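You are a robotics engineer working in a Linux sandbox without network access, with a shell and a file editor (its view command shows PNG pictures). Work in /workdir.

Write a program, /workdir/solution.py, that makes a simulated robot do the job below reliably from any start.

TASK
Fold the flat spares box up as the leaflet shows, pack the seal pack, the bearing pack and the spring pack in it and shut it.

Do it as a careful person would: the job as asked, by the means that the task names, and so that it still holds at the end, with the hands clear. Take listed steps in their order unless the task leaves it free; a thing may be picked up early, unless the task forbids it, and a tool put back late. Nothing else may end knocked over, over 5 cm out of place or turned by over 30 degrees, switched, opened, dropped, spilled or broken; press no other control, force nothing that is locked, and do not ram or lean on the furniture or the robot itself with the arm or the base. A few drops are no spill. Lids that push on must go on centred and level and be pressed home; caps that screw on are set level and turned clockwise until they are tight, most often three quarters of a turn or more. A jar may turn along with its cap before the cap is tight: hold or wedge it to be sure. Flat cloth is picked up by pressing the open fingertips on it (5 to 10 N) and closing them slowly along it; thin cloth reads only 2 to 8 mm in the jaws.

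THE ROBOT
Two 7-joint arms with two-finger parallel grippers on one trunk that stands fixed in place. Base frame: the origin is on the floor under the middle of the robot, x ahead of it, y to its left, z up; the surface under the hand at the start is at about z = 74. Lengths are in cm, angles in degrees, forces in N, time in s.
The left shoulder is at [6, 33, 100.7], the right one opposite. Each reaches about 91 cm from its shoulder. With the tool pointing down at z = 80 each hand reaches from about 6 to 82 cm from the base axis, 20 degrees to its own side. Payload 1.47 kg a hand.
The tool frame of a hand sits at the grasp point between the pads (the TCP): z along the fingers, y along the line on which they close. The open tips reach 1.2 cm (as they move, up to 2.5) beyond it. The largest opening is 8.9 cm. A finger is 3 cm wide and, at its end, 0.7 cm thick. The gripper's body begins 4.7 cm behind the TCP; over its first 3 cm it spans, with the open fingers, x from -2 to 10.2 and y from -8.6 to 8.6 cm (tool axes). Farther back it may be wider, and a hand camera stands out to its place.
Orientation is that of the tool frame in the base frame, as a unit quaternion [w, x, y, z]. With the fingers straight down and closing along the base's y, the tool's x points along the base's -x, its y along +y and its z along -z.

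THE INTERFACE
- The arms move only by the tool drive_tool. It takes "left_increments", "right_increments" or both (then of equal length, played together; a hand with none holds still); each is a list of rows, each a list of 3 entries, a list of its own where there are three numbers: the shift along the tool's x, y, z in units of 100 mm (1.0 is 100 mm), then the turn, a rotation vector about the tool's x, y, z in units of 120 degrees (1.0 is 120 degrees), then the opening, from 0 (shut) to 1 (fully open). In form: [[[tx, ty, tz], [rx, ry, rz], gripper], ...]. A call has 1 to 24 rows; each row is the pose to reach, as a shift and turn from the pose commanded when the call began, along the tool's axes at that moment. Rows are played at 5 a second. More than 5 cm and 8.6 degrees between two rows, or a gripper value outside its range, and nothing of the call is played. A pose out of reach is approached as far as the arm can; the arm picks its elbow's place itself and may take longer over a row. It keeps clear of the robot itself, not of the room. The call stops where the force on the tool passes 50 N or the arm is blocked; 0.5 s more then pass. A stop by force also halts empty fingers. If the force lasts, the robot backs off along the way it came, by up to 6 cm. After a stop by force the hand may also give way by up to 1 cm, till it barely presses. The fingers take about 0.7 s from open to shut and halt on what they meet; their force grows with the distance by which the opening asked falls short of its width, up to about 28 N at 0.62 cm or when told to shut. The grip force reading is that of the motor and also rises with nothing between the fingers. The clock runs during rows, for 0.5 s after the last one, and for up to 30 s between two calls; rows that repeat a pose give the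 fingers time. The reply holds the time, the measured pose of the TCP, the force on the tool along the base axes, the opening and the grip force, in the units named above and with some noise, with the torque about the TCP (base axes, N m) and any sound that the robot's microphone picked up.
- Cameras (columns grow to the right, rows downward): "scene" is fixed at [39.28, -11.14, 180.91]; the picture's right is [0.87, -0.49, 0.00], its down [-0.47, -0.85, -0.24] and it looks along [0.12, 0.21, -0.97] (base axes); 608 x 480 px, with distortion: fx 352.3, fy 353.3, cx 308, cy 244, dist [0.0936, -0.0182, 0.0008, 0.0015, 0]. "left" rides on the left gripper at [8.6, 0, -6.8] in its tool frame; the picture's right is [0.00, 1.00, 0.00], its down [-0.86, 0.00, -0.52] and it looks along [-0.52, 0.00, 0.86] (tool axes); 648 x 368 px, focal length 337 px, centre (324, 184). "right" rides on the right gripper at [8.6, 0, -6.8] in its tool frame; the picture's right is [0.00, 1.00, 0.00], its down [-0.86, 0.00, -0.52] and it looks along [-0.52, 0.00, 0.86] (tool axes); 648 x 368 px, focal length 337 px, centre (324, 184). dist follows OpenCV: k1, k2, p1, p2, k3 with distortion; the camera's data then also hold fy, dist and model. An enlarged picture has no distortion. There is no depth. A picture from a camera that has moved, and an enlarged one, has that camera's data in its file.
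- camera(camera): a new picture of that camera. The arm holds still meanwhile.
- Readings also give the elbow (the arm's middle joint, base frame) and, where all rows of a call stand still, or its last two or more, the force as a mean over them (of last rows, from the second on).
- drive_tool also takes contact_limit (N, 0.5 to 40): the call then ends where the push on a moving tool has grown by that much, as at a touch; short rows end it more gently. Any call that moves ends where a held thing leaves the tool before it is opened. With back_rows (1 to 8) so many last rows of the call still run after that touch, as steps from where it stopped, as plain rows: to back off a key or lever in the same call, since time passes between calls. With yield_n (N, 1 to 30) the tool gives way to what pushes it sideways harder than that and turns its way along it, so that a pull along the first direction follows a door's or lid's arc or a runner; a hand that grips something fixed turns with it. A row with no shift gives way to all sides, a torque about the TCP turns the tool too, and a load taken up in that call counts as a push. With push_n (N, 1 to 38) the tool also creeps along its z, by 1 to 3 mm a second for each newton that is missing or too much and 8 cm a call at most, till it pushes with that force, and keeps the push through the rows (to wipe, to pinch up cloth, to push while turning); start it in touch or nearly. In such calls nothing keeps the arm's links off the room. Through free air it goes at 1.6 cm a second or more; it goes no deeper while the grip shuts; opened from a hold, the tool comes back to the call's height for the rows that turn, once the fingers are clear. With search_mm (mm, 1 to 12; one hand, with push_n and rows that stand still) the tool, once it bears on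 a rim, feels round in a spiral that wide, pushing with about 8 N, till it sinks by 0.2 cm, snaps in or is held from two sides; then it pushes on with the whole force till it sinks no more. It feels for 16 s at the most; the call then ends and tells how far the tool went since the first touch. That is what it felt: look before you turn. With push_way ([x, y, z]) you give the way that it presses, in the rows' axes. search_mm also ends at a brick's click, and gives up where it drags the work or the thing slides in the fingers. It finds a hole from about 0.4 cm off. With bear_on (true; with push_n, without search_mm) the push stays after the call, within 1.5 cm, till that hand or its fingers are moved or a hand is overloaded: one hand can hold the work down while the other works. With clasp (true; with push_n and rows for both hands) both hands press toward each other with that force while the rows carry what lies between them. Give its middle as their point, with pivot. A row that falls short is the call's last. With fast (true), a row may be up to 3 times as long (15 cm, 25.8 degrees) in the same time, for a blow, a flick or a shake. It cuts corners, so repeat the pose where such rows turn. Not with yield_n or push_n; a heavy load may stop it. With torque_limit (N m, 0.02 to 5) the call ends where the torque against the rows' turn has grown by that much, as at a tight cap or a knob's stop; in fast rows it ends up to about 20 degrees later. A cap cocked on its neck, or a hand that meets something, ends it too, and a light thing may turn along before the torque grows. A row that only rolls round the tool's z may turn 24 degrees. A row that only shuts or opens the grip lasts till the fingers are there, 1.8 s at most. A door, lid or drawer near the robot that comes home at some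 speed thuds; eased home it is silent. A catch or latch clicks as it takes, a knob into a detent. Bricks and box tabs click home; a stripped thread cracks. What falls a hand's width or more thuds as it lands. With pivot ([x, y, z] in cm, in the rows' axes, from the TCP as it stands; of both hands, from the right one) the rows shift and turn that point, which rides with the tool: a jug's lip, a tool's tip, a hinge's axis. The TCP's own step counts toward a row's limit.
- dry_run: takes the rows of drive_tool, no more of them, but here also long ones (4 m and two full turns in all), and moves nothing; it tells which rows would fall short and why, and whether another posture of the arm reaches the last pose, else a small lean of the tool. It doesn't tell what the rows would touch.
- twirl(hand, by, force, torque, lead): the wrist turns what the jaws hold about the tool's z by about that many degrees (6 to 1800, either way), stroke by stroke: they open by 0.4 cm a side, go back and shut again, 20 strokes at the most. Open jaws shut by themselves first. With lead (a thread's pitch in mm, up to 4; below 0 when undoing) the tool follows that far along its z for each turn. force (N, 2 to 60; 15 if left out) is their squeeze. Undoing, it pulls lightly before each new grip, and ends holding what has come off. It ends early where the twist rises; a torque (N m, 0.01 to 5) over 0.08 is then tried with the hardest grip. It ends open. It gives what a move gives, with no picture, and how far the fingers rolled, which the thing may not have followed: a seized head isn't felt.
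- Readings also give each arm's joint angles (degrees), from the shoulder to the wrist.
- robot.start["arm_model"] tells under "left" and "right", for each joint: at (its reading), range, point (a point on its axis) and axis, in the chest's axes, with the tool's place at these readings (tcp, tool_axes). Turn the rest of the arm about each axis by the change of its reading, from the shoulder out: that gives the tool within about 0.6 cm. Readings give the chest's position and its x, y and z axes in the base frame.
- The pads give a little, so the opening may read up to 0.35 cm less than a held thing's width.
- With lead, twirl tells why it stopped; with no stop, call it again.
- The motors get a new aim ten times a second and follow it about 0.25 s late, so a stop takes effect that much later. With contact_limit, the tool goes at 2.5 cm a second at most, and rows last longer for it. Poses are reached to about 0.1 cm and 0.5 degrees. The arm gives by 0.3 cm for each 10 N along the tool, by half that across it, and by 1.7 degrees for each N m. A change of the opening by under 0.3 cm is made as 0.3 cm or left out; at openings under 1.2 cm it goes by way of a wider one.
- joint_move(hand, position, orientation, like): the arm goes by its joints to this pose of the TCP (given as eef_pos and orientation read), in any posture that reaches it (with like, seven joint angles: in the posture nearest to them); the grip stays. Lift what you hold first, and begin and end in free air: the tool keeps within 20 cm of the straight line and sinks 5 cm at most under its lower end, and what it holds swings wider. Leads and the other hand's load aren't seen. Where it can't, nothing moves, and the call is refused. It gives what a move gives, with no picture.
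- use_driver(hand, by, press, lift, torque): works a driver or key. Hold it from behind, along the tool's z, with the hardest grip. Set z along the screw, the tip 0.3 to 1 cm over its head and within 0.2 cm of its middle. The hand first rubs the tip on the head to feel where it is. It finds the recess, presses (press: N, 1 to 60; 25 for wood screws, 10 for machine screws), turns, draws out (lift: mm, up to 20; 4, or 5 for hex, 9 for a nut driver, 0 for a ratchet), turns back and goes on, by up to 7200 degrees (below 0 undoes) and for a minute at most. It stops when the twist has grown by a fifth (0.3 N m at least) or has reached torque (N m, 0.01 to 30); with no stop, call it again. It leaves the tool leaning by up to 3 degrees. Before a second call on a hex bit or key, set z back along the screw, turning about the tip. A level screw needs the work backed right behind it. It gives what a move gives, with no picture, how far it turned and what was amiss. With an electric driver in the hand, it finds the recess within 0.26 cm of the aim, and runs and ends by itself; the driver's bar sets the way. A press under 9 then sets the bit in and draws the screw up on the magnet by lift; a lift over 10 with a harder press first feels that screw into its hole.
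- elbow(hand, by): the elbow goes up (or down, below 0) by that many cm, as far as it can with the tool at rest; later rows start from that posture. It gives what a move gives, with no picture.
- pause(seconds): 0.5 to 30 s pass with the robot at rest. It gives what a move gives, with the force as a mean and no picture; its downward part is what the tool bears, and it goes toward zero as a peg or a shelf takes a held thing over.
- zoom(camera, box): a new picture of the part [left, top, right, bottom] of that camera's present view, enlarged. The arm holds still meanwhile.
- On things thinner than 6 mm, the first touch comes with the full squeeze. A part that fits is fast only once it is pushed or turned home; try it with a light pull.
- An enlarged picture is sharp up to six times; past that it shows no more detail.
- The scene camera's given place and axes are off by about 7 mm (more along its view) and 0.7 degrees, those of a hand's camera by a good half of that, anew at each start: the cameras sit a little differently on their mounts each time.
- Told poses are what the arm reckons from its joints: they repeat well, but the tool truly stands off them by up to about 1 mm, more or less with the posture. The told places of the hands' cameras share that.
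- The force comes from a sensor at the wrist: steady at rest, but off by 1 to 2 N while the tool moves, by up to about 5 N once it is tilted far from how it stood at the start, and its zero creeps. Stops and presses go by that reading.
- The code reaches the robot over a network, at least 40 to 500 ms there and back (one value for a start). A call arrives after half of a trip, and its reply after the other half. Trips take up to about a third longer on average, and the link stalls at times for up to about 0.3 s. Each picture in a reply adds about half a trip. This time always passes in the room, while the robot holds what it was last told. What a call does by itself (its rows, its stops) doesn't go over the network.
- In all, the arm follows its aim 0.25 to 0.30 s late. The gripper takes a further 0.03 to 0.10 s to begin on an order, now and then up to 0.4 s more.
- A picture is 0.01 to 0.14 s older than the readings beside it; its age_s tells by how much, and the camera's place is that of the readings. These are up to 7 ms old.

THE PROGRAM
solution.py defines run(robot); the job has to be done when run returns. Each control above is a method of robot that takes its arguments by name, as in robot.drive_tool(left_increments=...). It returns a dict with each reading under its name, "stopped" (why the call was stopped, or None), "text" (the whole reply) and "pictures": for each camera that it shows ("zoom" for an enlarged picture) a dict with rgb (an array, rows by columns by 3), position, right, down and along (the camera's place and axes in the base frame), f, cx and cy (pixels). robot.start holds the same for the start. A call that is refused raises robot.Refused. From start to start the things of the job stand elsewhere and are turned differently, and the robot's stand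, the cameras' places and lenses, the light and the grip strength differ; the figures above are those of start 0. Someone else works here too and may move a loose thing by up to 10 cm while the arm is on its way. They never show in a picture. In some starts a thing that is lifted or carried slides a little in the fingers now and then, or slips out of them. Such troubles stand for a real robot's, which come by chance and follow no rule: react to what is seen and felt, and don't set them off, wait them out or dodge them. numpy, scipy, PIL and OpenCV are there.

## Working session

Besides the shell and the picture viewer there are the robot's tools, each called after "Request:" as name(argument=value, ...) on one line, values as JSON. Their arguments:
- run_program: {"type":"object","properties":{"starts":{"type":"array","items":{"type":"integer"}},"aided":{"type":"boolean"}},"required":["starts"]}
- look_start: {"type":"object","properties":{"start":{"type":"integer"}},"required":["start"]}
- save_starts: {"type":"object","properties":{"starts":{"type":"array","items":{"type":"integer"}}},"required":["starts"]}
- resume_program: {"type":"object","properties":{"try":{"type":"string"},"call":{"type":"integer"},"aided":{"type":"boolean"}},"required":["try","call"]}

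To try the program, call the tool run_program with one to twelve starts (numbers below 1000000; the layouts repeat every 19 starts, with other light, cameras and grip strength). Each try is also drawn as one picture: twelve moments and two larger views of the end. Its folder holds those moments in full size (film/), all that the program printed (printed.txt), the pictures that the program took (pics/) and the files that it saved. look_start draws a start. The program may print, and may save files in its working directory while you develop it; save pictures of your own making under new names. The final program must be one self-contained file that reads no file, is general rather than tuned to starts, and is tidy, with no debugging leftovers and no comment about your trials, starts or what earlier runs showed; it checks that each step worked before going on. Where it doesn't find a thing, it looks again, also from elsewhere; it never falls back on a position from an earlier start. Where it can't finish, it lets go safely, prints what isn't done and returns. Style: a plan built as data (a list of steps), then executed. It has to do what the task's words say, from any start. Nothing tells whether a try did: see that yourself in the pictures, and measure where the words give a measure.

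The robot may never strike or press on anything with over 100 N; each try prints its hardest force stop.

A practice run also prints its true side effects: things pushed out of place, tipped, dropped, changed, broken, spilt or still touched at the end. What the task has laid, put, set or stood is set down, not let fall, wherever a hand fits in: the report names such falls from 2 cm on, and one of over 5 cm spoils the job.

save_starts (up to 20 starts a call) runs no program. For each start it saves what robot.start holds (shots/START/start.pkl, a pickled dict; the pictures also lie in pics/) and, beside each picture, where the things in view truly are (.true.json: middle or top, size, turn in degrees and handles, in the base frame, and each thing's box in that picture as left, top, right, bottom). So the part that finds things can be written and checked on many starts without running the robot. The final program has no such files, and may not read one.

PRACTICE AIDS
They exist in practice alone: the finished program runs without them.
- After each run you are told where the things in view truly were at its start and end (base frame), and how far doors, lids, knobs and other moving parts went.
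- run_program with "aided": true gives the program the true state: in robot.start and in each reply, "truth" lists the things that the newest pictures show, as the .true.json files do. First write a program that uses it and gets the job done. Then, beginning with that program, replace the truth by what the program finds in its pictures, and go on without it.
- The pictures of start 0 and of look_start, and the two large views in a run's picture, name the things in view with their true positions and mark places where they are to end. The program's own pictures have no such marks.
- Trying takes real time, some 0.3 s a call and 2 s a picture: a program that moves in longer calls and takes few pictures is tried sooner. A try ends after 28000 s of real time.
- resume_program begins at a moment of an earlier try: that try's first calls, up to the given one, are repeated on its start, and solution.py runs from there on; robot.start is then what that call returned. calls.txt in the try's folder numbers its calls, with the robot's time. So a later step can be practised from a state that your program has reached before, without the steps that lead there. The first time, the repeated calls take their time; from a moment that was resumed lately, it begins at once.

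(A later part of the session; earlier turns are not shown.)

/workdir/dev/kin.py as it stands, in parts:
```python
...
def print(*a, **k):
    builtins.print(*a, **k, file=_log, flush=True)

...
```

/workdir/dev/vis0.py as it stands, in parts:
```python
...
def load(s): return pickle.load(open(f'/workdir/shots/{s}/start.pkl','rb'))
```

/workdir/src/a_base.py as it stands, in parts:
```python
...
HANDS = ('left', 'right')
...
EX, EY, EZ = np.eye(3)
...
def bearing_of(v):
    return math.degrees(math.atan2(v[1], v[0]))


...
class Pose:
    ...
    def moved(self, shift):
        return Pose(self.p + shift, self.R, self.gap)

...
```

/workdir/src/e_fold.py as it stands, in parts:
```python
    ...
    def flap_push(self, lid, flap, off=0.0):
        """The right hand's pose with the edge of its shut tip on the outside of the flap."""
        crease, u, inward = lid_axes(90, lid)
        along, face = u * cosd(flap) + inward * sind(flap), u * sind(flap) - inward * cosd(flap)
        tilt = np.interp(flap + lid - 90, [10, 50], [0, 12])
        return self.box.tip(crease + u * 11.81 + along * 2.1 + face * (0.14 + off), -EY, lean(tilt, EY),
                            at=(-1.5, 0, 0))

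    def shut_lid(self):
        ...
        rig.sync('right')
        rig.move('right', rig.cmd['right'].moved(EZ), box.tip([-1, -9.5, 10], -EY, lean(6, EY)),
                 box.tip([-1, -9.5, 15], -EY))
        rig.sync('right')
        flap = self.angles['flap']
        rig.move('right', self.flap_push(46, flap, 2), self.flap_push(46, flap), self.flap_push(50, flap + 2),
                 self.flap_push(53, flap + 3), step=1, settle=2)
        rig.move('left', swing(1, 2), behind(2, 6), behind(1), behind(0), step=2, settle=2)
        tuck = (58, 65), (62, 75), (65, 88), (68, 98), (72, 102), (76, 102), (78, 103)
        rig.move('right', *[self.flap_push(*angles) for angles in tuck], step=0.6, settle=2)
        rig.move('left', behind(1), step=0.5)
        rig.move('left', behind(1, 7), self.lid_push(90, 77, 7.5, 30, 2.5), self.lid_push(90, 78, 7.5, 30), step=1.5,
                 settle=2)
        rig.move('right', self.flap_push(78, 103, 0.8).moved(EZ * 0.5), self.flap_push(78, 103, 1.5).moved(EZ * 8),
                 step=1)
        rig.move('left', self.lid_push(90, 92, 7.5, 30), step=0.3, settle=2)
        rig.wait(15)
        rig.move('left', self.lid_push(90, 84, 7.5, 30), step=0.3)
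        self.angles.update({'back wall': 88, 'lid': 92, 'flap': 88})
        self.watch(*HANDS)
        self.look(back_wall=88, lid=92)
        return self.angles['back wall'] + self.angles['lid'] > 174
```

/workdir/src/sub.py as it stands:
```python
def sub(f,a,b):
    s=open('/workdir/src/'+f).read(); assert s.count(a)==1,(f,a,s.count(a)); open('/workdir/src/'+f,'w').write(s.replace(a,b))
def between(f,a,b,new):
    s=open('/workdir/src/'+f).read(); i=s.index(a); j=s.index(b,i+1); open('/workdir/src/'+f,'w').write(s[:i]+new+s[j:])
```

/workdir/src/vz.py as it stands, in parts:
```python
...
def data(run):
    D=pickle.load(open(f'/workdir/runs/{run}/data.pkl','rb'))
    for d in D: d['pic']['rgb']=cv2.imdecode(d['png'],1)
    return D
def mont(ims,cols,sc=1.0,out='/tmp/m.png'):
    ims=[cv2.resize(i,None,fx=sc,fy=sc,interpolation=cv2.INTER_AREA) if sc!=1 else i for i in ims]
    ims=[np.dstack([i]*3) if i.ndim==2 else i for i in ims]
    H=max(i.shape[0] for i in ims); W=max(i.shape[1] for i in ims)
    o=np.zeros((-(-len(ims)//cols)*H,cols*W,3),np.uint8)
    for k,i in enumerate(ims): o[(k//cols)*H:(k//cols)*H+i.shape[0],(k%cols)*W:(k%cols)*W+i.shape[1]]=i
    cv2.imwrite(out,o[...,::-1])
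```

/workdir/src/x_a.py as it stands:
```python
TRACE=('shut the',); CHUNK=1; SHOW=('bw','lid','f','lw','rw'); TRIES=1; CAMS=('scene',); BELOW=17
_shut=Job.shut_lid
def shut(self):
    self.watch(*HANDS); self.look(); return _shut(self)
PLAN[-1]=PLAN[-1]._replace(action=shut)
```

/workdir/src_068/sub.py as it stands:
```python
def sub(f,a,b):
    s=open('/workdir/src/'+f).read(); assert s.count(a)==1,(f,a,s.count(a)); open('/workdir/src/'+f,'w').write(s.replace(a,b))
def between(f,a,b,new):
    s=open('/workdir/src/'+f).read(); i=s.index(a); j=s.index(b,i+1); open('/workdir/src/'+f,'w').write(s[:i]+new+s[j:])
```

View /workdir/runs/072_start25/film.png

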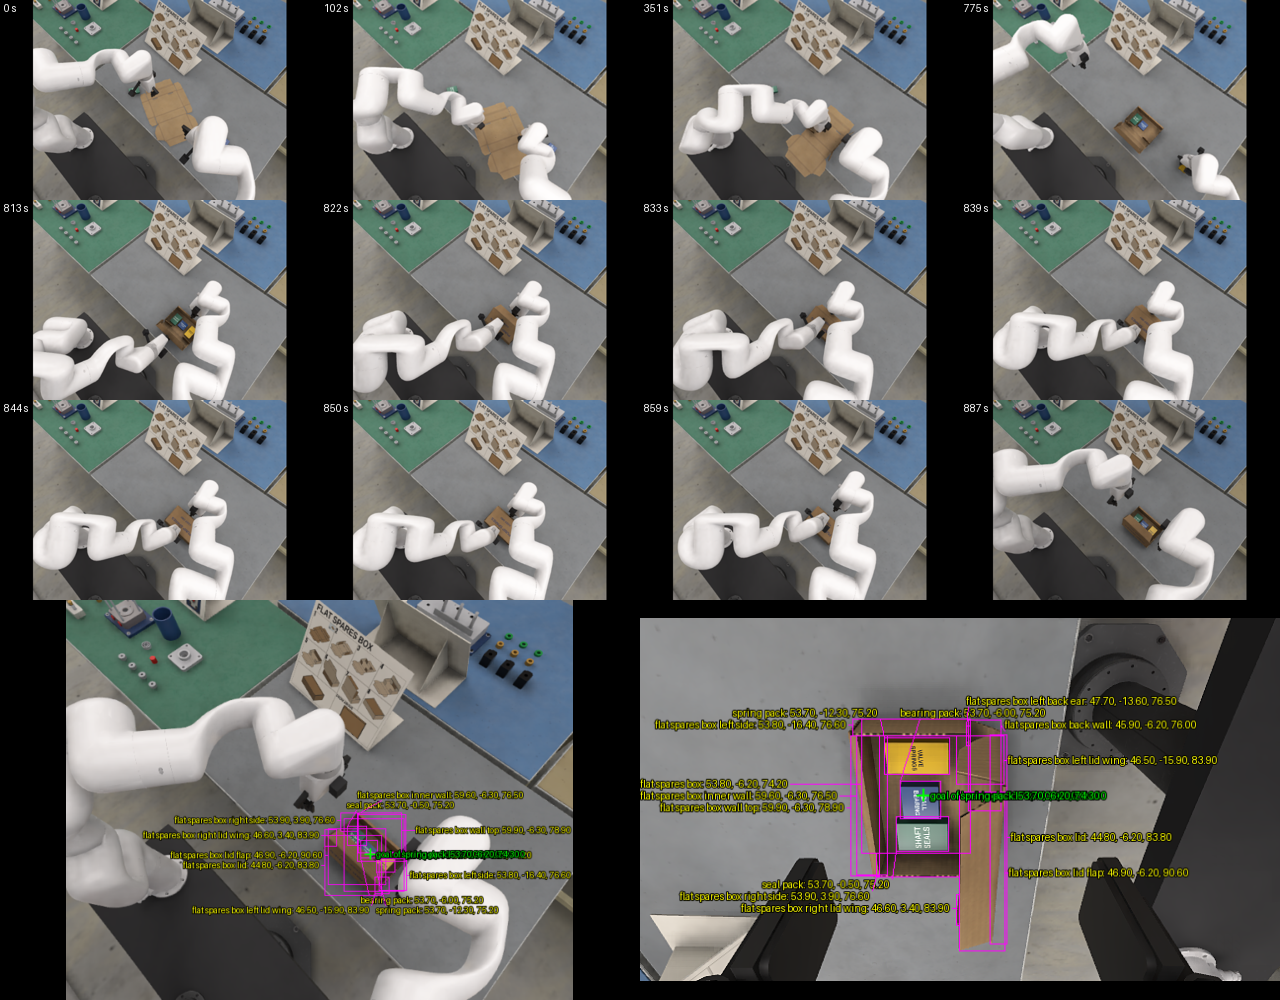

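```bash
cd /workdir/src; cat > /tmp/e.py <<'E'
import sys; sys.path.insert(0,'/workdir/src')
from sub import *
sub('e_fold.py', "tuck = (58, 65), (62, 75), (65, 88), (68, 98), (72, 102), (76, 102), (78, 103)", "tuck = (58, 68), (62, 82), (65, 97), (68, 109), (71, 114), (74, 114), (78, 111)")
sub('e_fold.py', "self.flap_push(78, 103, 0.8).moved(EZ * 0.5), self.flap_push(78, 103, 1.5).moved(EZ * 8),", "self.flap_push(78, 111, 1).moved(EZ * 0.5), self.flap_push(78, 111, 1.8).moved(EZ * 8),")
E
python3 /tmp/e.py; ./mk 069_start25 "shut" x_a.py x_trace.py
```

```text
shut the lid call 371
```

Request:
resume_program(try="069_start25", call=371, aided=true)

```text
start 25: the program ran to its end; ended at 887 s after 99 calls; force stops 0; side effects: none; picture: runs/073_start25/film.png
truly, at the start (base frame, cm): flat spares box middle [57.3, 12.4, 74.1], turned 155.0 degrees; seal pack middle [48.6, 34.0, 74.9], turned -121.0 degrees; flat spares box inside top [57.3, 12.2, 74.3], turned 155.0 degrees; bearing pack middle [63.1, -29.8, 74.9], turned -178.0 degrees; spring pack middle [54.1, -24.4, 74.9], turned 94.0 degrees; flat spares box right side middle [45.9, 17.7, 74.1], turned to 0.0 degrees (shut 90.0, open 0.0); flat spares box right front ear middle [49.8, 25.8, 74.1], turned to -0.0 degrees (shut 90.0, open 0.0); flat spares box front wall middle [61.1, 20.4, 74.1], turned to -0.0 degrees (shut 90.0, open 0.0); flat spares box right back ear middle [42.3, 9.7, 74.1], turned to 0.0 degrees (shut 90.0, open 0.0); flat spares box wall top middle [62.2, 22.8, 74.1], turned to -0.0 degrees (shut 90.0, open 0.0); flat spares box inner wall middle [63.4, 25.3, 74.1], turned to -0.0 degrees (shut 90.0, open 0.0); flat spares box back wall middle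 [53.6, 4.4, 74.1], turned to -0.0 degrees (shut 90.0, open 0.0); flat spares box right lid wing middle [39.6, 1.5, 74.1], turned to 0.0 degrees (shut 90.0, open 0.0); flat spares box lid middle [50.1, -3.1, 74.1], turned to -0.0 degrees (shut 90.0, open 0.0); flat spares box left side middle [68.7, 7.1, 74.1], turned to 0.0 degrees (shut 90.0, open 0.0); flat spares box left front ear middle [72.5, 15.2, 74.1], turned to -0.0 degrees (shut 90.0, open 0.0)
truly, at the end (base frame, cm): flat spares box inside top [53.1, -5.9, 74.3], turned 90.0 degrees; flat spares box right lid wing middle [52.9, 3.8, 77.0], turned to 91.1 degrees (shut 90.0, open 0.0); flat spares box left lid wing middle [52.8, -15.6, 77.0], turned to 89.3 degrees (shut 90.0, open 0.0); flat spares box right side middle [53.3, 4.3, 76.6], turned to 89.9 degrees (shut 90.0, open 0.0); flat spares box left side middle [53.2, -16.0, 76.6], turned to 90.9 degrees (shut 90.0, open 0.0); flat spares box lid middle [52.6, -5.9, 78.8], turned to 93.9 degrees (shut 90.0, open 0.0); flat spares box wall top middle [59.4, -5.9, 79.0], turned to 80.6 degrees (shut 90.0, open 0.0); flat spares box back wall middle [46.8, -5.8, 76.6], turned to 87.4 degrees (shut 90.0, open 0.0); flat spares box lid flap middle [58.6, -5.9, 76.7], turned to 85.8 degrees (shut 90.0, open 0.0); flat spares box inner wall middle [59.0, -5.9, 76.7], turned to 98.4 degrees (shut 90.0, open 0.0); flat spares box front wall middle [59.7, -5.9, 76.6], turned to 89.5 degrees (shut 90.0, open 0.0)
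truly, parts that move: flat spares box right side turns from 90 (shut) to 0 (open) degrees: 0 at the start, 0 to 89.9 on the way, 89.9 at the end; flat spares box right front ear turns from 90 (shut) to 0 (open) degrees: -0 at the start, -0 to -0 on the way, -0 at the end; flat spares box front wall turns from 90 (shut) to 0 (open) degrees: -0 at the start, -0 to 89.5 on the way, 89.5 at the end; flat spares box right back ear turns from 90 (shut) to 0 (open) degrees: 0 at the start, 0 to 96.1 on the way, 89.4 at the end; flat spares box wall top turns from 90 (shut) to 0 (open) degrees: -0 at the start, -0 to 80.6 on the way, 80.6 at the end; flat spares box inner wall turns from 90 (shut) to 0 (open) degrees: -0 at the start, -0 to 98.4 on the way, 98.4 at the end; flat spares box back wall turns from 90 (shut) to 0 (open) degrees: -0 at the start, -0 to 90.7 on the way, 87.4 at the end; flat spares box right lid wing turns from 90 (shut) to 0 (open) degrees: 0 at the start, 0 to 92.3 on the way, 91.1 at the end
```

```bash
cd /workdir/src; ./lg | tail -28
```

```text
  T417  r [-1.1 -9.3 14.4] g0.0 F[ 0. -0.  1.] bw 91 lid 45 f 54 lw 92 rw 90 box [-0.1  0. ] -0
  T419  r [ 0.  -6.  14.9] g0.0 F[-0. -0.  0.] bw 91 lid 45 f 54 lw 92 rw 90 box [-0.1  0. ] -0
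  T421  r [ 0.  -5.7 12.9] g0.0 F[-0. -0.  1.] bw 91 lid 45 f 54 lw 92 rw 90 box [-0.1  0. ] -0
  T423  r [ 0.  -6.3 12.1] g0.0 F[1. 0. 1.] bw 91 lid 48 f 58 lw 92 rw 90 box [-0.1  0. ] -0
  T425  r [-0.  -6.5 11.4] g0.0 F[-0.  0.  1.] bw 91 lid 51 f 62 lw 92 rw 90 box [-0.1  0. ] -0
  T427  l [ 0.6  2.1 12. ] g0.0 F[ 0.  1. -0.] bw 91 lid 50 f 62 lw 92 rw 90 box [-0.1  0. ] -0
  T429  l [0.1 9.5 9.1] g0.0 F[0. 0. 0.] bw 91 lid 51 f 62 lw 92 rw 90 box [-0.1  0. ] -0
  T431  l [0.1 8.4 3.1] g0.0 F[ 0.  1. -0.] bw 91 lid 51 f 62 lw 92 rw 90 box [-0.1  0. ] -0
  T433  l [0.  7.5 3.1] g0.0 F[ 1.  2. -0.] bw 91 lid 50 f 63 lw 92 rw 90 box [-0.1  0. ] -0
  T435  r [-0.  -6.9 10. ] g0.0 F[-0. -2.  2.] bw 91 lid 55 f 71 lw 92 rw 90 box [-0.1 -0.1] -0
  T437  r [-0.  -6.9  8.7] g0.0 F[-1. -2.  2.] bw 91 lid 59 f 83 lw 92 rw 90 box [-0.1 -0.1] -0
  T439  r [-0.  -6.7  7.9] g0.0 F[-0. -3.  2.] bw 91 lid 62 f 94 lw 92 rw 90 box [-0.1 -0.1] -0
  T441  r [ 0.  -6.5  7.1] g0.0 F[-1. -4.  2.] bw 90 lid 65 f 104 lw 92 rw 90 box [-0.1 -0.1] -0
  T443  r [-0.  -6.3  6.5] g0.0 F[-1. -4.  2.] bw 90 lid 68 f 108 lw 92 rw 90 box [-0.1 -0.1] -0
  T445  r [-0.  -6.4  5.9] g0.0 F[-1. -4.  2.] bw 90 lid 71 f 109 lw 92 rw 90 box [-0.1 -0.1] -0
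  T447  r [-0.  -6.5  5.1] g0.0 F[-1. -3.  2.] bw 91 lid 75 f 108 lw 92 rw 90 box [-0.1 -0.1] -0
  T449  l [0.  8.4 3.2] g0.0 F[ 0.  1. -0.] bw 86 lid 80 f 93 lw 92 rw 90 box [-0.1  0.4] 0
  T451  l [ 0.1  8.4 10.2] g0.0 F[ 0.  1. -0.] bw 86 lid 78 f 93 lw 92 rw 90 box [-0.1  0.4] 0
  T453  l [ 0.5 -0.2  9.3] g0.0 F[ 0.  1. -0.] bw 86 lid 77 f 93 lw 92 rw 90 box [-0.1  0.4] 0
  T455  l [ 0.6 -1.   6.8] g0.0 F[1. 1. 2.] bw 86 lid 82 f 93 lw 92 rw 90 box [-0.1  0.4] 0
  T457  r [-0.  -7.4  5.3] g0.0 F[-0.  1. -0.] bw 86 lid 82 f 93 lw 92 rw 90 box [-0.1  0.4] 0
  T459  r [ 0.  -8.2 12.8] g0.0 F[-0.  0. -0.] bw 86 lid 82 f 93 lw 92 rw 90 box [-0.1  0.4] 0
  T461  l [ 0.6 -1.1  5.1] g0.0 F[0. 1. 1.] bw 88 lid 94 f 86 lw 91 rw 89 box [-0.1  0.4] 0
  T464  l [ 0.5 -1.   6. ] g0.0 F[ 0.  1. -0.] bw 87 lid 94 f 86 lw 91 rw 89 box [-0.1  0.4] 0
  T466  l [ 0.5 -1.   9. ] g0.0 F[ 0.  1. -0.] r [ 0.  -8.2 12.7] g0.0 F[-0.  0. -0.] bw 87 lid 94 f 86 lw 91 rw 89 box [-0.1  0.4] 0
  [470] look 1.00/324 at 53.3 -5.8 90 err 0.10 -0.04 -0.2 | fw 90(+0) bw 87(-0) lid 94(-2) f 86(+2) lw 91(+15) lbe 89(+10) rw 89(+16) rbe 90(+8)
The box is folded, packed and shut.
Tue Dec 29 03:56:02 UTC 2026
```

```bash
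cd /workdir; head -30 runs/068_start26/log.txt | cut -c1-220; grep -h "STOP" runs/068*/log.txt runs/069*/log.txt | sed 's/.*STOP//; s/row [0-9]*//g' | cut -c1-90 | sort | uniq -c | sort -rn | head -20; head -5 runs/068_start26/calls.txt
```

```text
[0] t=0 find the box and the packs
  [8] look 0.99/630 at 47.6 8.5 328 err 0.49 -0.28 0.4 |
[8] t=15 set the packs aside
  [35] look 0.99/608 at 47.6 8.5 328 err 0.47 -0.27 0.4 |
[35] t=62 turn the flat box lid toward the robot
  [43] look 0.30/152 0.96/427 at 46.9 -7.7 330 err 0.45 -0.49 -0.1 |
  [51] look 0.91/461 at 46.1 -12.6 331 err 0.46 -0.31 0.0 |
  [59] look 0.14/66 0.92/457 at 44.7 -14.5 712 err 0.22 -0.43 0.3 |
  [67] look 0.12/62 0.89/435 at 43.8 -15.1 1089 err 0.13 -0.48 0.3 |
   [71] STOP stopped in row 3 (right hand): the force on the tool passed its limit at 50 N (the readings are from after the stop); the commande
turn the flat box lid toward the robot: stopped in row 3 (right hand): the force on the tool passed its limit at 50 N (the readings are from after the stop); the commanded pose is now the measured one
  [81] look 0.95/387 at 43.1 -14.3 1090 err -0.62 0.17 -0.1 |
  [90] look 0.99/522 at 48.2 -14.6 1090 err 0.10 -0.45 -0.2 |
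  [98] look 0.18/97 0.97/517 at 47.9 -14.2 1470 err -0.18 -0.48 -0.1 |
  [106] look 0.14/71 0.92/468 at 47.8 -13.5 1853 err -0.46 -0.43 -0.2 |
  [114] look 0.89/395 at 49.7 -11.4 1883 err -0.60 -0.26 0.0 |
  [122] look 0.88/374 at 50.9 -10.4 1889 err -0.61 -0.10 -0.2 |
[122] t=218 check the cameras on the flat box
  [125] look 0.90/348 at 50.5 -10.1 1889 err -0.27 0.32 0.1 |
  [128] look 0.75/318 at 50.4 -10.2 1889 err -0.43 0.42 -0.5 |
  [131] look 0.83/212 at 51.0 -10.3 1889 err -0.50 -0.16 -0.1 |
  [134] look 0.88/357 at 50.9 -10.4 1889 err -0.56 -0.10 -0.2 |
[135] t=233 lift the right side
  [140] look 0.97/205 at 50.9 -9.7 1889 err 0.06 -0.12 -0.5 |
  [150] look 0.98/166 at 51.1 -9.5 1889 err -0.04 -0.09 -0.4 | rs 26(+1)
[150] t=258 fold the right side up
  [157] look 0.89/159 at 51.2 -9.5 1889 err 0.03 -0.09 -0.2 | rs 90(+1) rfe -25(-0) rbe -25(+1)
[157] t=286 lift the left side
  [164] look 0.86/172 at 51.0 -9.4 1889 err 0.07 -0.04 -0.3 |
  [174] look 0.84/156 at 51.2 -9.7 1889 err 0.06 -0.05 -0.2 | ls 6(+0)
     30  stopped in  (right hand): the force on the tool changed by as much as was asked; the comm
      7  stopped in  (right hand): the held thing left the tool; the commanded pose is now the mea
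      6  right hand out of reach, approached as far as the arm can:  (: joint 1 at its end (1 is a
      5  stopped in  (left hand): the held thing left the tool; the commanded pose is now the meas
      5  stopped in  (left hand): the force on the tool changed by as much as was asked; the comma
      5  left hand out of reach, approached as far as the arm can:  (: joint 3, 7 at its end (1 is
      3  stopped in  (left hand): the arm was blocked (hand on the other arm); the commanded pose 
      2  stopped in  (right hand): the force on the tool passed its limit at 50 N (the readings ar
      2  stopped in  (left hand): the force on the tool passed its limit at 64 N (the readings are
      2  left hand out of reach, approached as far as the arm can:  (: the arm would meet the othe
      1  stopped in  (right hand): the force on the tool passed its limit at 54 N (the readings ar
      1  stopped in  (left hand): the force on the tool passed its limit at 67 N (the readings are
      1  stopped in  (left hand): the force on the tool passed its limit at 66 N (the readings are
      1  left hand out of reach, approached as far as the arm can:  (: joint 3 at its end (1 is at
1 5.6 s joint_move
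2 11.1 s joint_move
3 12.4 s drive_tool
4 12.7 s camera
5 13.0 s camera
```

```bash
cd /workdir/src; cat > t1.py <<'E'
from off import *
import pickle,os
for run in sorted(os.listdir('/workdir/runs')):
    if run[:3] in('068','069') and os.path.exists(f'/workdir/runs/{run}/states.pkl'):
        S=pickle.load(open(f'/workdir/runs/{run}/states.pkl','rb')); st=pickle.loads(S['set the packs aside']); print(run,np.round(st['job']['sides'],1),np.round(st['job']['box'][1:],1), np.round(st['job']['station'][1:3],1))
D=data('068_start26'); mont([d['pic']['rgb'] for d in D if d['call'] in (58,59,66,67)],2,0.7)
E
./py t1.py; grep -h -B3 "passed its limit\|blocked" ../runs/068*/log.txt ../runs/069*/log.txt | cut -c1-140 | head -60
```

```text
068_start19 [ 36.1 -48.5  62.3] [ 56.3  10.3  74.  246.9] [ 51.5 -10. ]
068_start20 [ 31.1 -62.5  50.9] [ 51.7 -20.8  74.  266.8] [ 51.5 -10. ]
068_start21 [ 36.7 -48.7  62.5] [ 58.1  17.8  74.  167.7] [ 51.5 -10. ]
068_start22 [ 41.5 -58.5  60.5] [ 59.6  -2.9  74.  348. ] [ 51.5 -10. ]
068_start24 [ 36.3 -62.5  55.9] [ 57.3  -5.   74.  124.5] [ 51.5 -10. ]
068_start26 [ 31.5 -54.3  62.3] [ 47.6   8.5  74.  328.5] [ 51.5 -10. ]
068_start29 [ 31.9 -48.7  62.3] [ 55.2  12.4  74.  240.9] [ 51.5 -10. ]
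068_start33 [ 45.7 -62.7  55.7] [ 63.2   0.9  74.  349.1] [ 52.7 -10. ]
068_start34 [ 36.3 -58.1  61.1] [ 59.9  -4.6  74.  216.7] [ 51.5 -10. ]
068_start37 [ 36.3 -62.7  55.3] [ 53.   -3.9  74.  203.4] [ 51.5 -10. ]
069_start19 [ 36.1 -48.5  62.5] [  56.3   10.3   74.  -113.2] [ 51.5 -10. ]
069_start23 [ 41.7 -62.5  55.3] [ 53.5 -15.7  74.  -92.2] [ 51.5 -10. ]
069_start25 [ 36.9 -53.3  62.9] [ 57.5  12.4  74.  155.1] [ 51.5 -10. ]
069_start34 [ 36.3 -58.1  61.1] [  59.9   -4.6   74.  -143.3] [ 51.5 -10. ]
  [37] pack spring pack False None
  [50] pack spring pack False None
set the packs aside: the spring pack does not stay in one place
   [61] STOP stopped in row 24 (left hand): the arm was blocked (hand on the other arm); the commanded pose is now the measured one
set the packs aside: stopped in row 24 (left hand): the arm was blocked (hand on the other arm); the commanded pose is now the measured one
--
  [90] pack spring pack False None
  [103] pack spring pack False None
set the packs aside: the spring pack does not stay in one place
   [114] STOP stopped in row 24 (left hand): the arm was blocked (hand on the other arm); the commanded pose is now the measured one
set the packs aside: stopped in row 24 (left hand): the arm was blocked (hand on the other arm); the commanded pose is now the measured one
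--
  [143] pack spring pack False None
  [156] pack spring pack False None
set the packs aside: the spring pack does not stay in one place
   [167] STOP stopped in row 24 (left hand): the arm was blocked (hand on the other arm); the commanded pose is now the measured one
set the packs aside: stopped in row 24 (left hand): the arm was blocked (hand on the other arm); the commanded pose is now the measured one
--
  [196] pack spring pack False None
  [209] pack spring pack False None
set the packs aside: the spring pack does not stay in one place
   [220] STOP stopped in row 24 (right hand): the force on the tool passed its limit at 54 N (the readings are from after the stop) (hand on
set the packs aside: stopped in row 24 (right hand): the force on the tool passed its limit at 54 N (the readings are from after the stop) (
--
  [420] pack spring pack True [-0.58 -0.13]
  [431] look 0.99/487 at 53.4 -6.4 96 err 0.21 -0.07 0.1 | lid 19(+3) lw 56(+18)
[431] t=916 shut the lid
   [442] STOP stopped in row 14 (left hand): the force on the tool passed its limit at 67 N (the readings are from after the stop); the comm
shut the lid: stopped in row 14 (left hand): the force on the tool passed its limit at 67 N (the readings are from after the stop); the comm
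--
  [80] look 0.84/170 at 51.9 -10.4 90 err 0.02 0.12 -0.3 |
  [90] look 0.80/136 at 52.1 -10.8 91 err 0.04 0.06 -0.1 | ls 22(+0)
[90] t=150 fold the left side up
   [92] STOP stopped in row 8 (right hand): the force on the tool passed its limit at 50 N (the readings are from after the stop); the comma
fold the left side up: stopped in row 8 (right hand): the force on the tool passed its limit at 50 N (the readings are from after the stop);
--
  [51] look 0.91/461 at 46.1 -12.6 331 err 0.46 -0.31 0.0 |
  [59] look 0.14/66 0.92/457 at 44.7 -14.5 712 err 0.22 -0.43 0.3 |
  [67] look 0.12/62 0.89/435 at 43.8 -15.1 1089 err 0.13 -0.48 0.3 |
   [71] STOP stopped in row 3 (right hand): the force on the tool passed its limit at 50 N (the readings are from after the stop); the comma
turn the flat box lid toward the robot: stopped in row 3 (right hand): the force on the tool passed its limit at 50 N (the readings are from
--
  [394] pack spring pack True [-0.62  0.06]
  [405] look 0.86/426 at 53.0 -6.3 84 err -0.06 0.09 0.5 | rw 56(+29)
[405] t=804 shut the lid
   [416] STOP stopped in row 14 (left hand): the force on the tool passed its limit at 66 N (the readings are from after the stop); the comm
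shut the lid: stopped in row 14 (left hand): the force on the tool passed its limit at 66 N (the readings are from after the stop); the comm
  [425] look 0.17/74 1.00/353 at 56.1 -7.2 84 err 0.00 0.14 0.0 | bw 48(+1) lid 25(-1) rw 46(+39)
  [432] look 0.86/187 at 53.8 -6.0 90 err -0.01 0.14 -0.1 | iw 96(+2) rw 46(+39)
   [446] STOP stopped in row 14 (left hand): the force on the tool passed its limit at 64 N (the readings are from after the stop); the comm
shut the lid: stopped in row 14 (left hand): the force on the tool passed its limit at 64 N (the readings are from after the stop); the comm
   [449] STOP left hand out of reach, approached as far as the arm can: row 1 (row 1: the arm would meet the other arm; short by 1.6 cm and 
  [455] look 0.61/201 at 56.7 -6.6 90 err -0.03 0.12 -0.3 | wt 85(-4) rw 45(+39)
  [462] look 0.87/177 at 53.8 -6.0 90 err -0.05 0.15 -0.1 | wt 85(-4) iw 94(+4) rw 45(+39)
   [476] STOP stopped in row 14 (left hand): the force on the tool passed its limit at 64 N (the readings are from after the stop); the comm
shut the lid: stopped in row 14 (left hand): the force on the tool passed its limit at 64 N (the readings are from after the stop); the comm
```

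View /tmp/m.png

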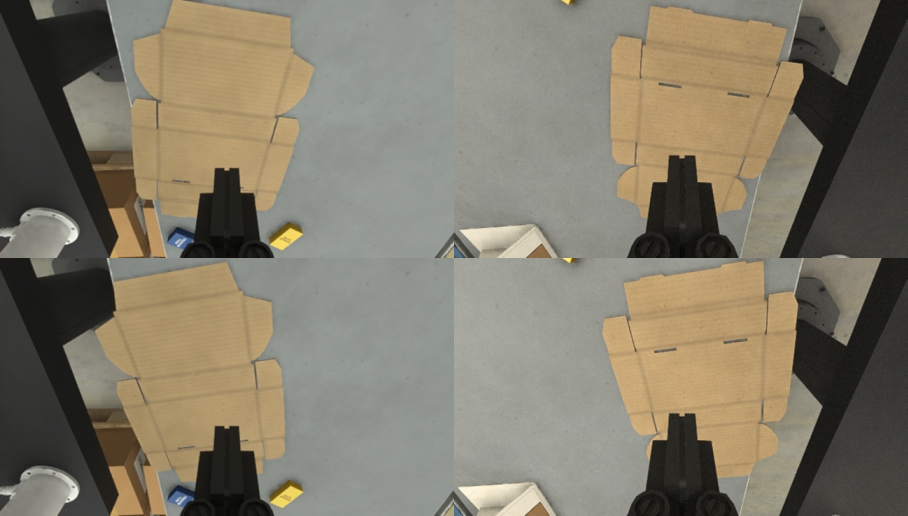

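```bash
cd /workdir; grep -l "hand on the other" runs/068*/log.txt; f=$(grep -l "hand on the other" runs/068*/log.txt | head -1); head -14 $f | cut -c1-200; d=$(dirname $f); sed -n 48,64p $d/calls.txt; cd src; cat > t1.py <<E
from off import *
D=data('$(basename $d)')
for d in D:
    if 30<d['call']<70: print(d['call'],d['hand'],*[(h,d['pose'][h][0].round(0),round(bearing_of(d['pose'][h][1][:,0]))) for h in HANDS])
print([(t['name'],t['centre']) for t in D[3]['truth'] if 'pack' in t['name']])
E
./py t1.py; grep -n "def pick" -A22 ../src_068/d_job.py
```

```text
runs/068_start19/log.txt
[0] t=0 find the box and the packs
  [8] look 0.92/465 at 56.3 10.3 247 err -0.09 -0.37 0.4 |
[8] t=14 set the packs aside
  [11] pack spring pack False None
  [24] pack spring pack False None
  [37] pack spring pack False None
  [50] pack spring pack False None
set the packs aside: the spring pack does not stay in one place
   [61] STOP stopped in row 24 (left hand): the arm was blocked (hand on the other arm); the commanded pose is now the measured one
set the packs aside: stopped in row 24 (left hand): the arm was blocked (hand on the other arm); the commanded pose is now the measured one
  [64] pack spring pack False None
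  [77] pack spring pack False None
  [90] pack spring pack False None
  [103] pack spring pack False None
48 85.0 s drive_tool
49 87.2 s drive_tool
50 87.3 s camera
51 89.0 s drive_tool
52 90.5 s drive_tool
53 91.6 s drive_tool
54 97.0 s drive_tool
55 98.6 s drive_tool
56 98.8 s camera
57 98.9 s camera
58 100.5 s drive_tool
59 100.6 s camera
60 100.8 s camera
61 106.2 s drive_tool
62 110.7 s drive_tool
63 114.4 s drive_tool
64 114.5 s camera
31 right ('left', array([ 56.,  34., 109.]), 90) ('right', array([ 56., -34., 109.]), -90)
33 left ('left', array([ 56.,  42., 109.]), 90) ('right', array([ 56., -41., 109.]), -90)
34 right ('left', array([ 56.,  42., 109.]), 90) ('right', array([ 56., -41., 109.]), -90)
37 right ('left', array([ 56.,  42., 109.]), 90) ('right', array([ 56., -22.,  85.]), 96)
43 left ('left', array([ 56.,  34., 109.]), 90) ('right', array([ 56., -34., 109.]), -90)
44 right ('left', array([ 56.,  34., 109.]), 90) ('right', array([ 56., -34., 109.]), -90)
46 left ('left', array([ 56.,  42., 109.]), 90) ('right', array([ 56., -41., 109.]), -90)
47 right ('left', array([ 56.,  42., 109.]), 90) ('right', array([ 56., -41., 109.]), -90)
50 right ('left', array([ 56.,  42., 109.]), 90) ('right', array([ 56., -22.,  85.]), 96)
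56 left ('left', array([ 56.,  34., 109.]), 90) ('right', array([ 56., -34., 109.]), -90)
57 right ('left', array([ 56.,  34., 109.]), 90) ('right', array([ 56., -34., 109.]), -90)
59 left ('left', array([ 56.,  42., 109.]), 90) ('right', array([ 56., -41., 109.]), -90)
60 right ('left', array([ 56.,  42., 109.]), 90) ('right', array([ 56., -41., 109.]), -90)
64 right ('left', array([ 48.,  36., 105.]), 89) ('right', array([ 56., -23.,  85.]), 96)
[('seal pack', [52.6, 38.3, 74.9]), ('bearing pack', [48.0, -8.1, 74.9]), ('spring pack', [56.1, -22.4, 74.9])]
249:    def pick(self, name):
250-        """Take a pack and lift it a little. Gives the hand and its orientation in the frame of the pack."""
251-        width = PACKS[name].width
252-        for _ in range(4):
253-            hand, R = self.grasps(name)[0]
254-            aimed = self.packs[name]
255-            inside = footprint(self.box_slabs())[cell(aimed.origin)]
256-            gap = width + (1.2 if inside else 2.6)
257-            self.stand_aside(OTHER[hand])
258-            self.rig.move(hand, self.raised(hand, 22), self.grip_pose(aimed, R, 14, gap),
259-                          self.grip_pose(aimed, R, 8, gap), settle=2)
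260-            if not self.find_pack(name, [self.eyes.view(hand)]):
261-                self.find_packs([name])
262-            elif np.linalg.norm(self.packs[name].origin - aimed.origin) < 1.5:
263-                break
264-        else:
265-            raise Trouble(f'the {name} does not stay in one place')
266-        frame = self.packs[name]
267-        R = turn(EZ, wrap(4 * (frame.yaw - aimed.yaw)) / 4) @ R
268-        self.rig.move(hand, self.grip_pose(frame, R, 5.5 if inside else 2.5, gap), settle=1)
269-        self.rig.move(hand, self.grip_pose(frame, R, 0, gap), contact_limit=6)
270-        self.rig.move(hand, self.grip_pose(frame, R, 0, width - 0.3), settle=2)
271-        if self.rig.gap(hand) < width - 0.45 or self.rig.gap(hand) > width + 0.5 or not self.gripping(hand):
```

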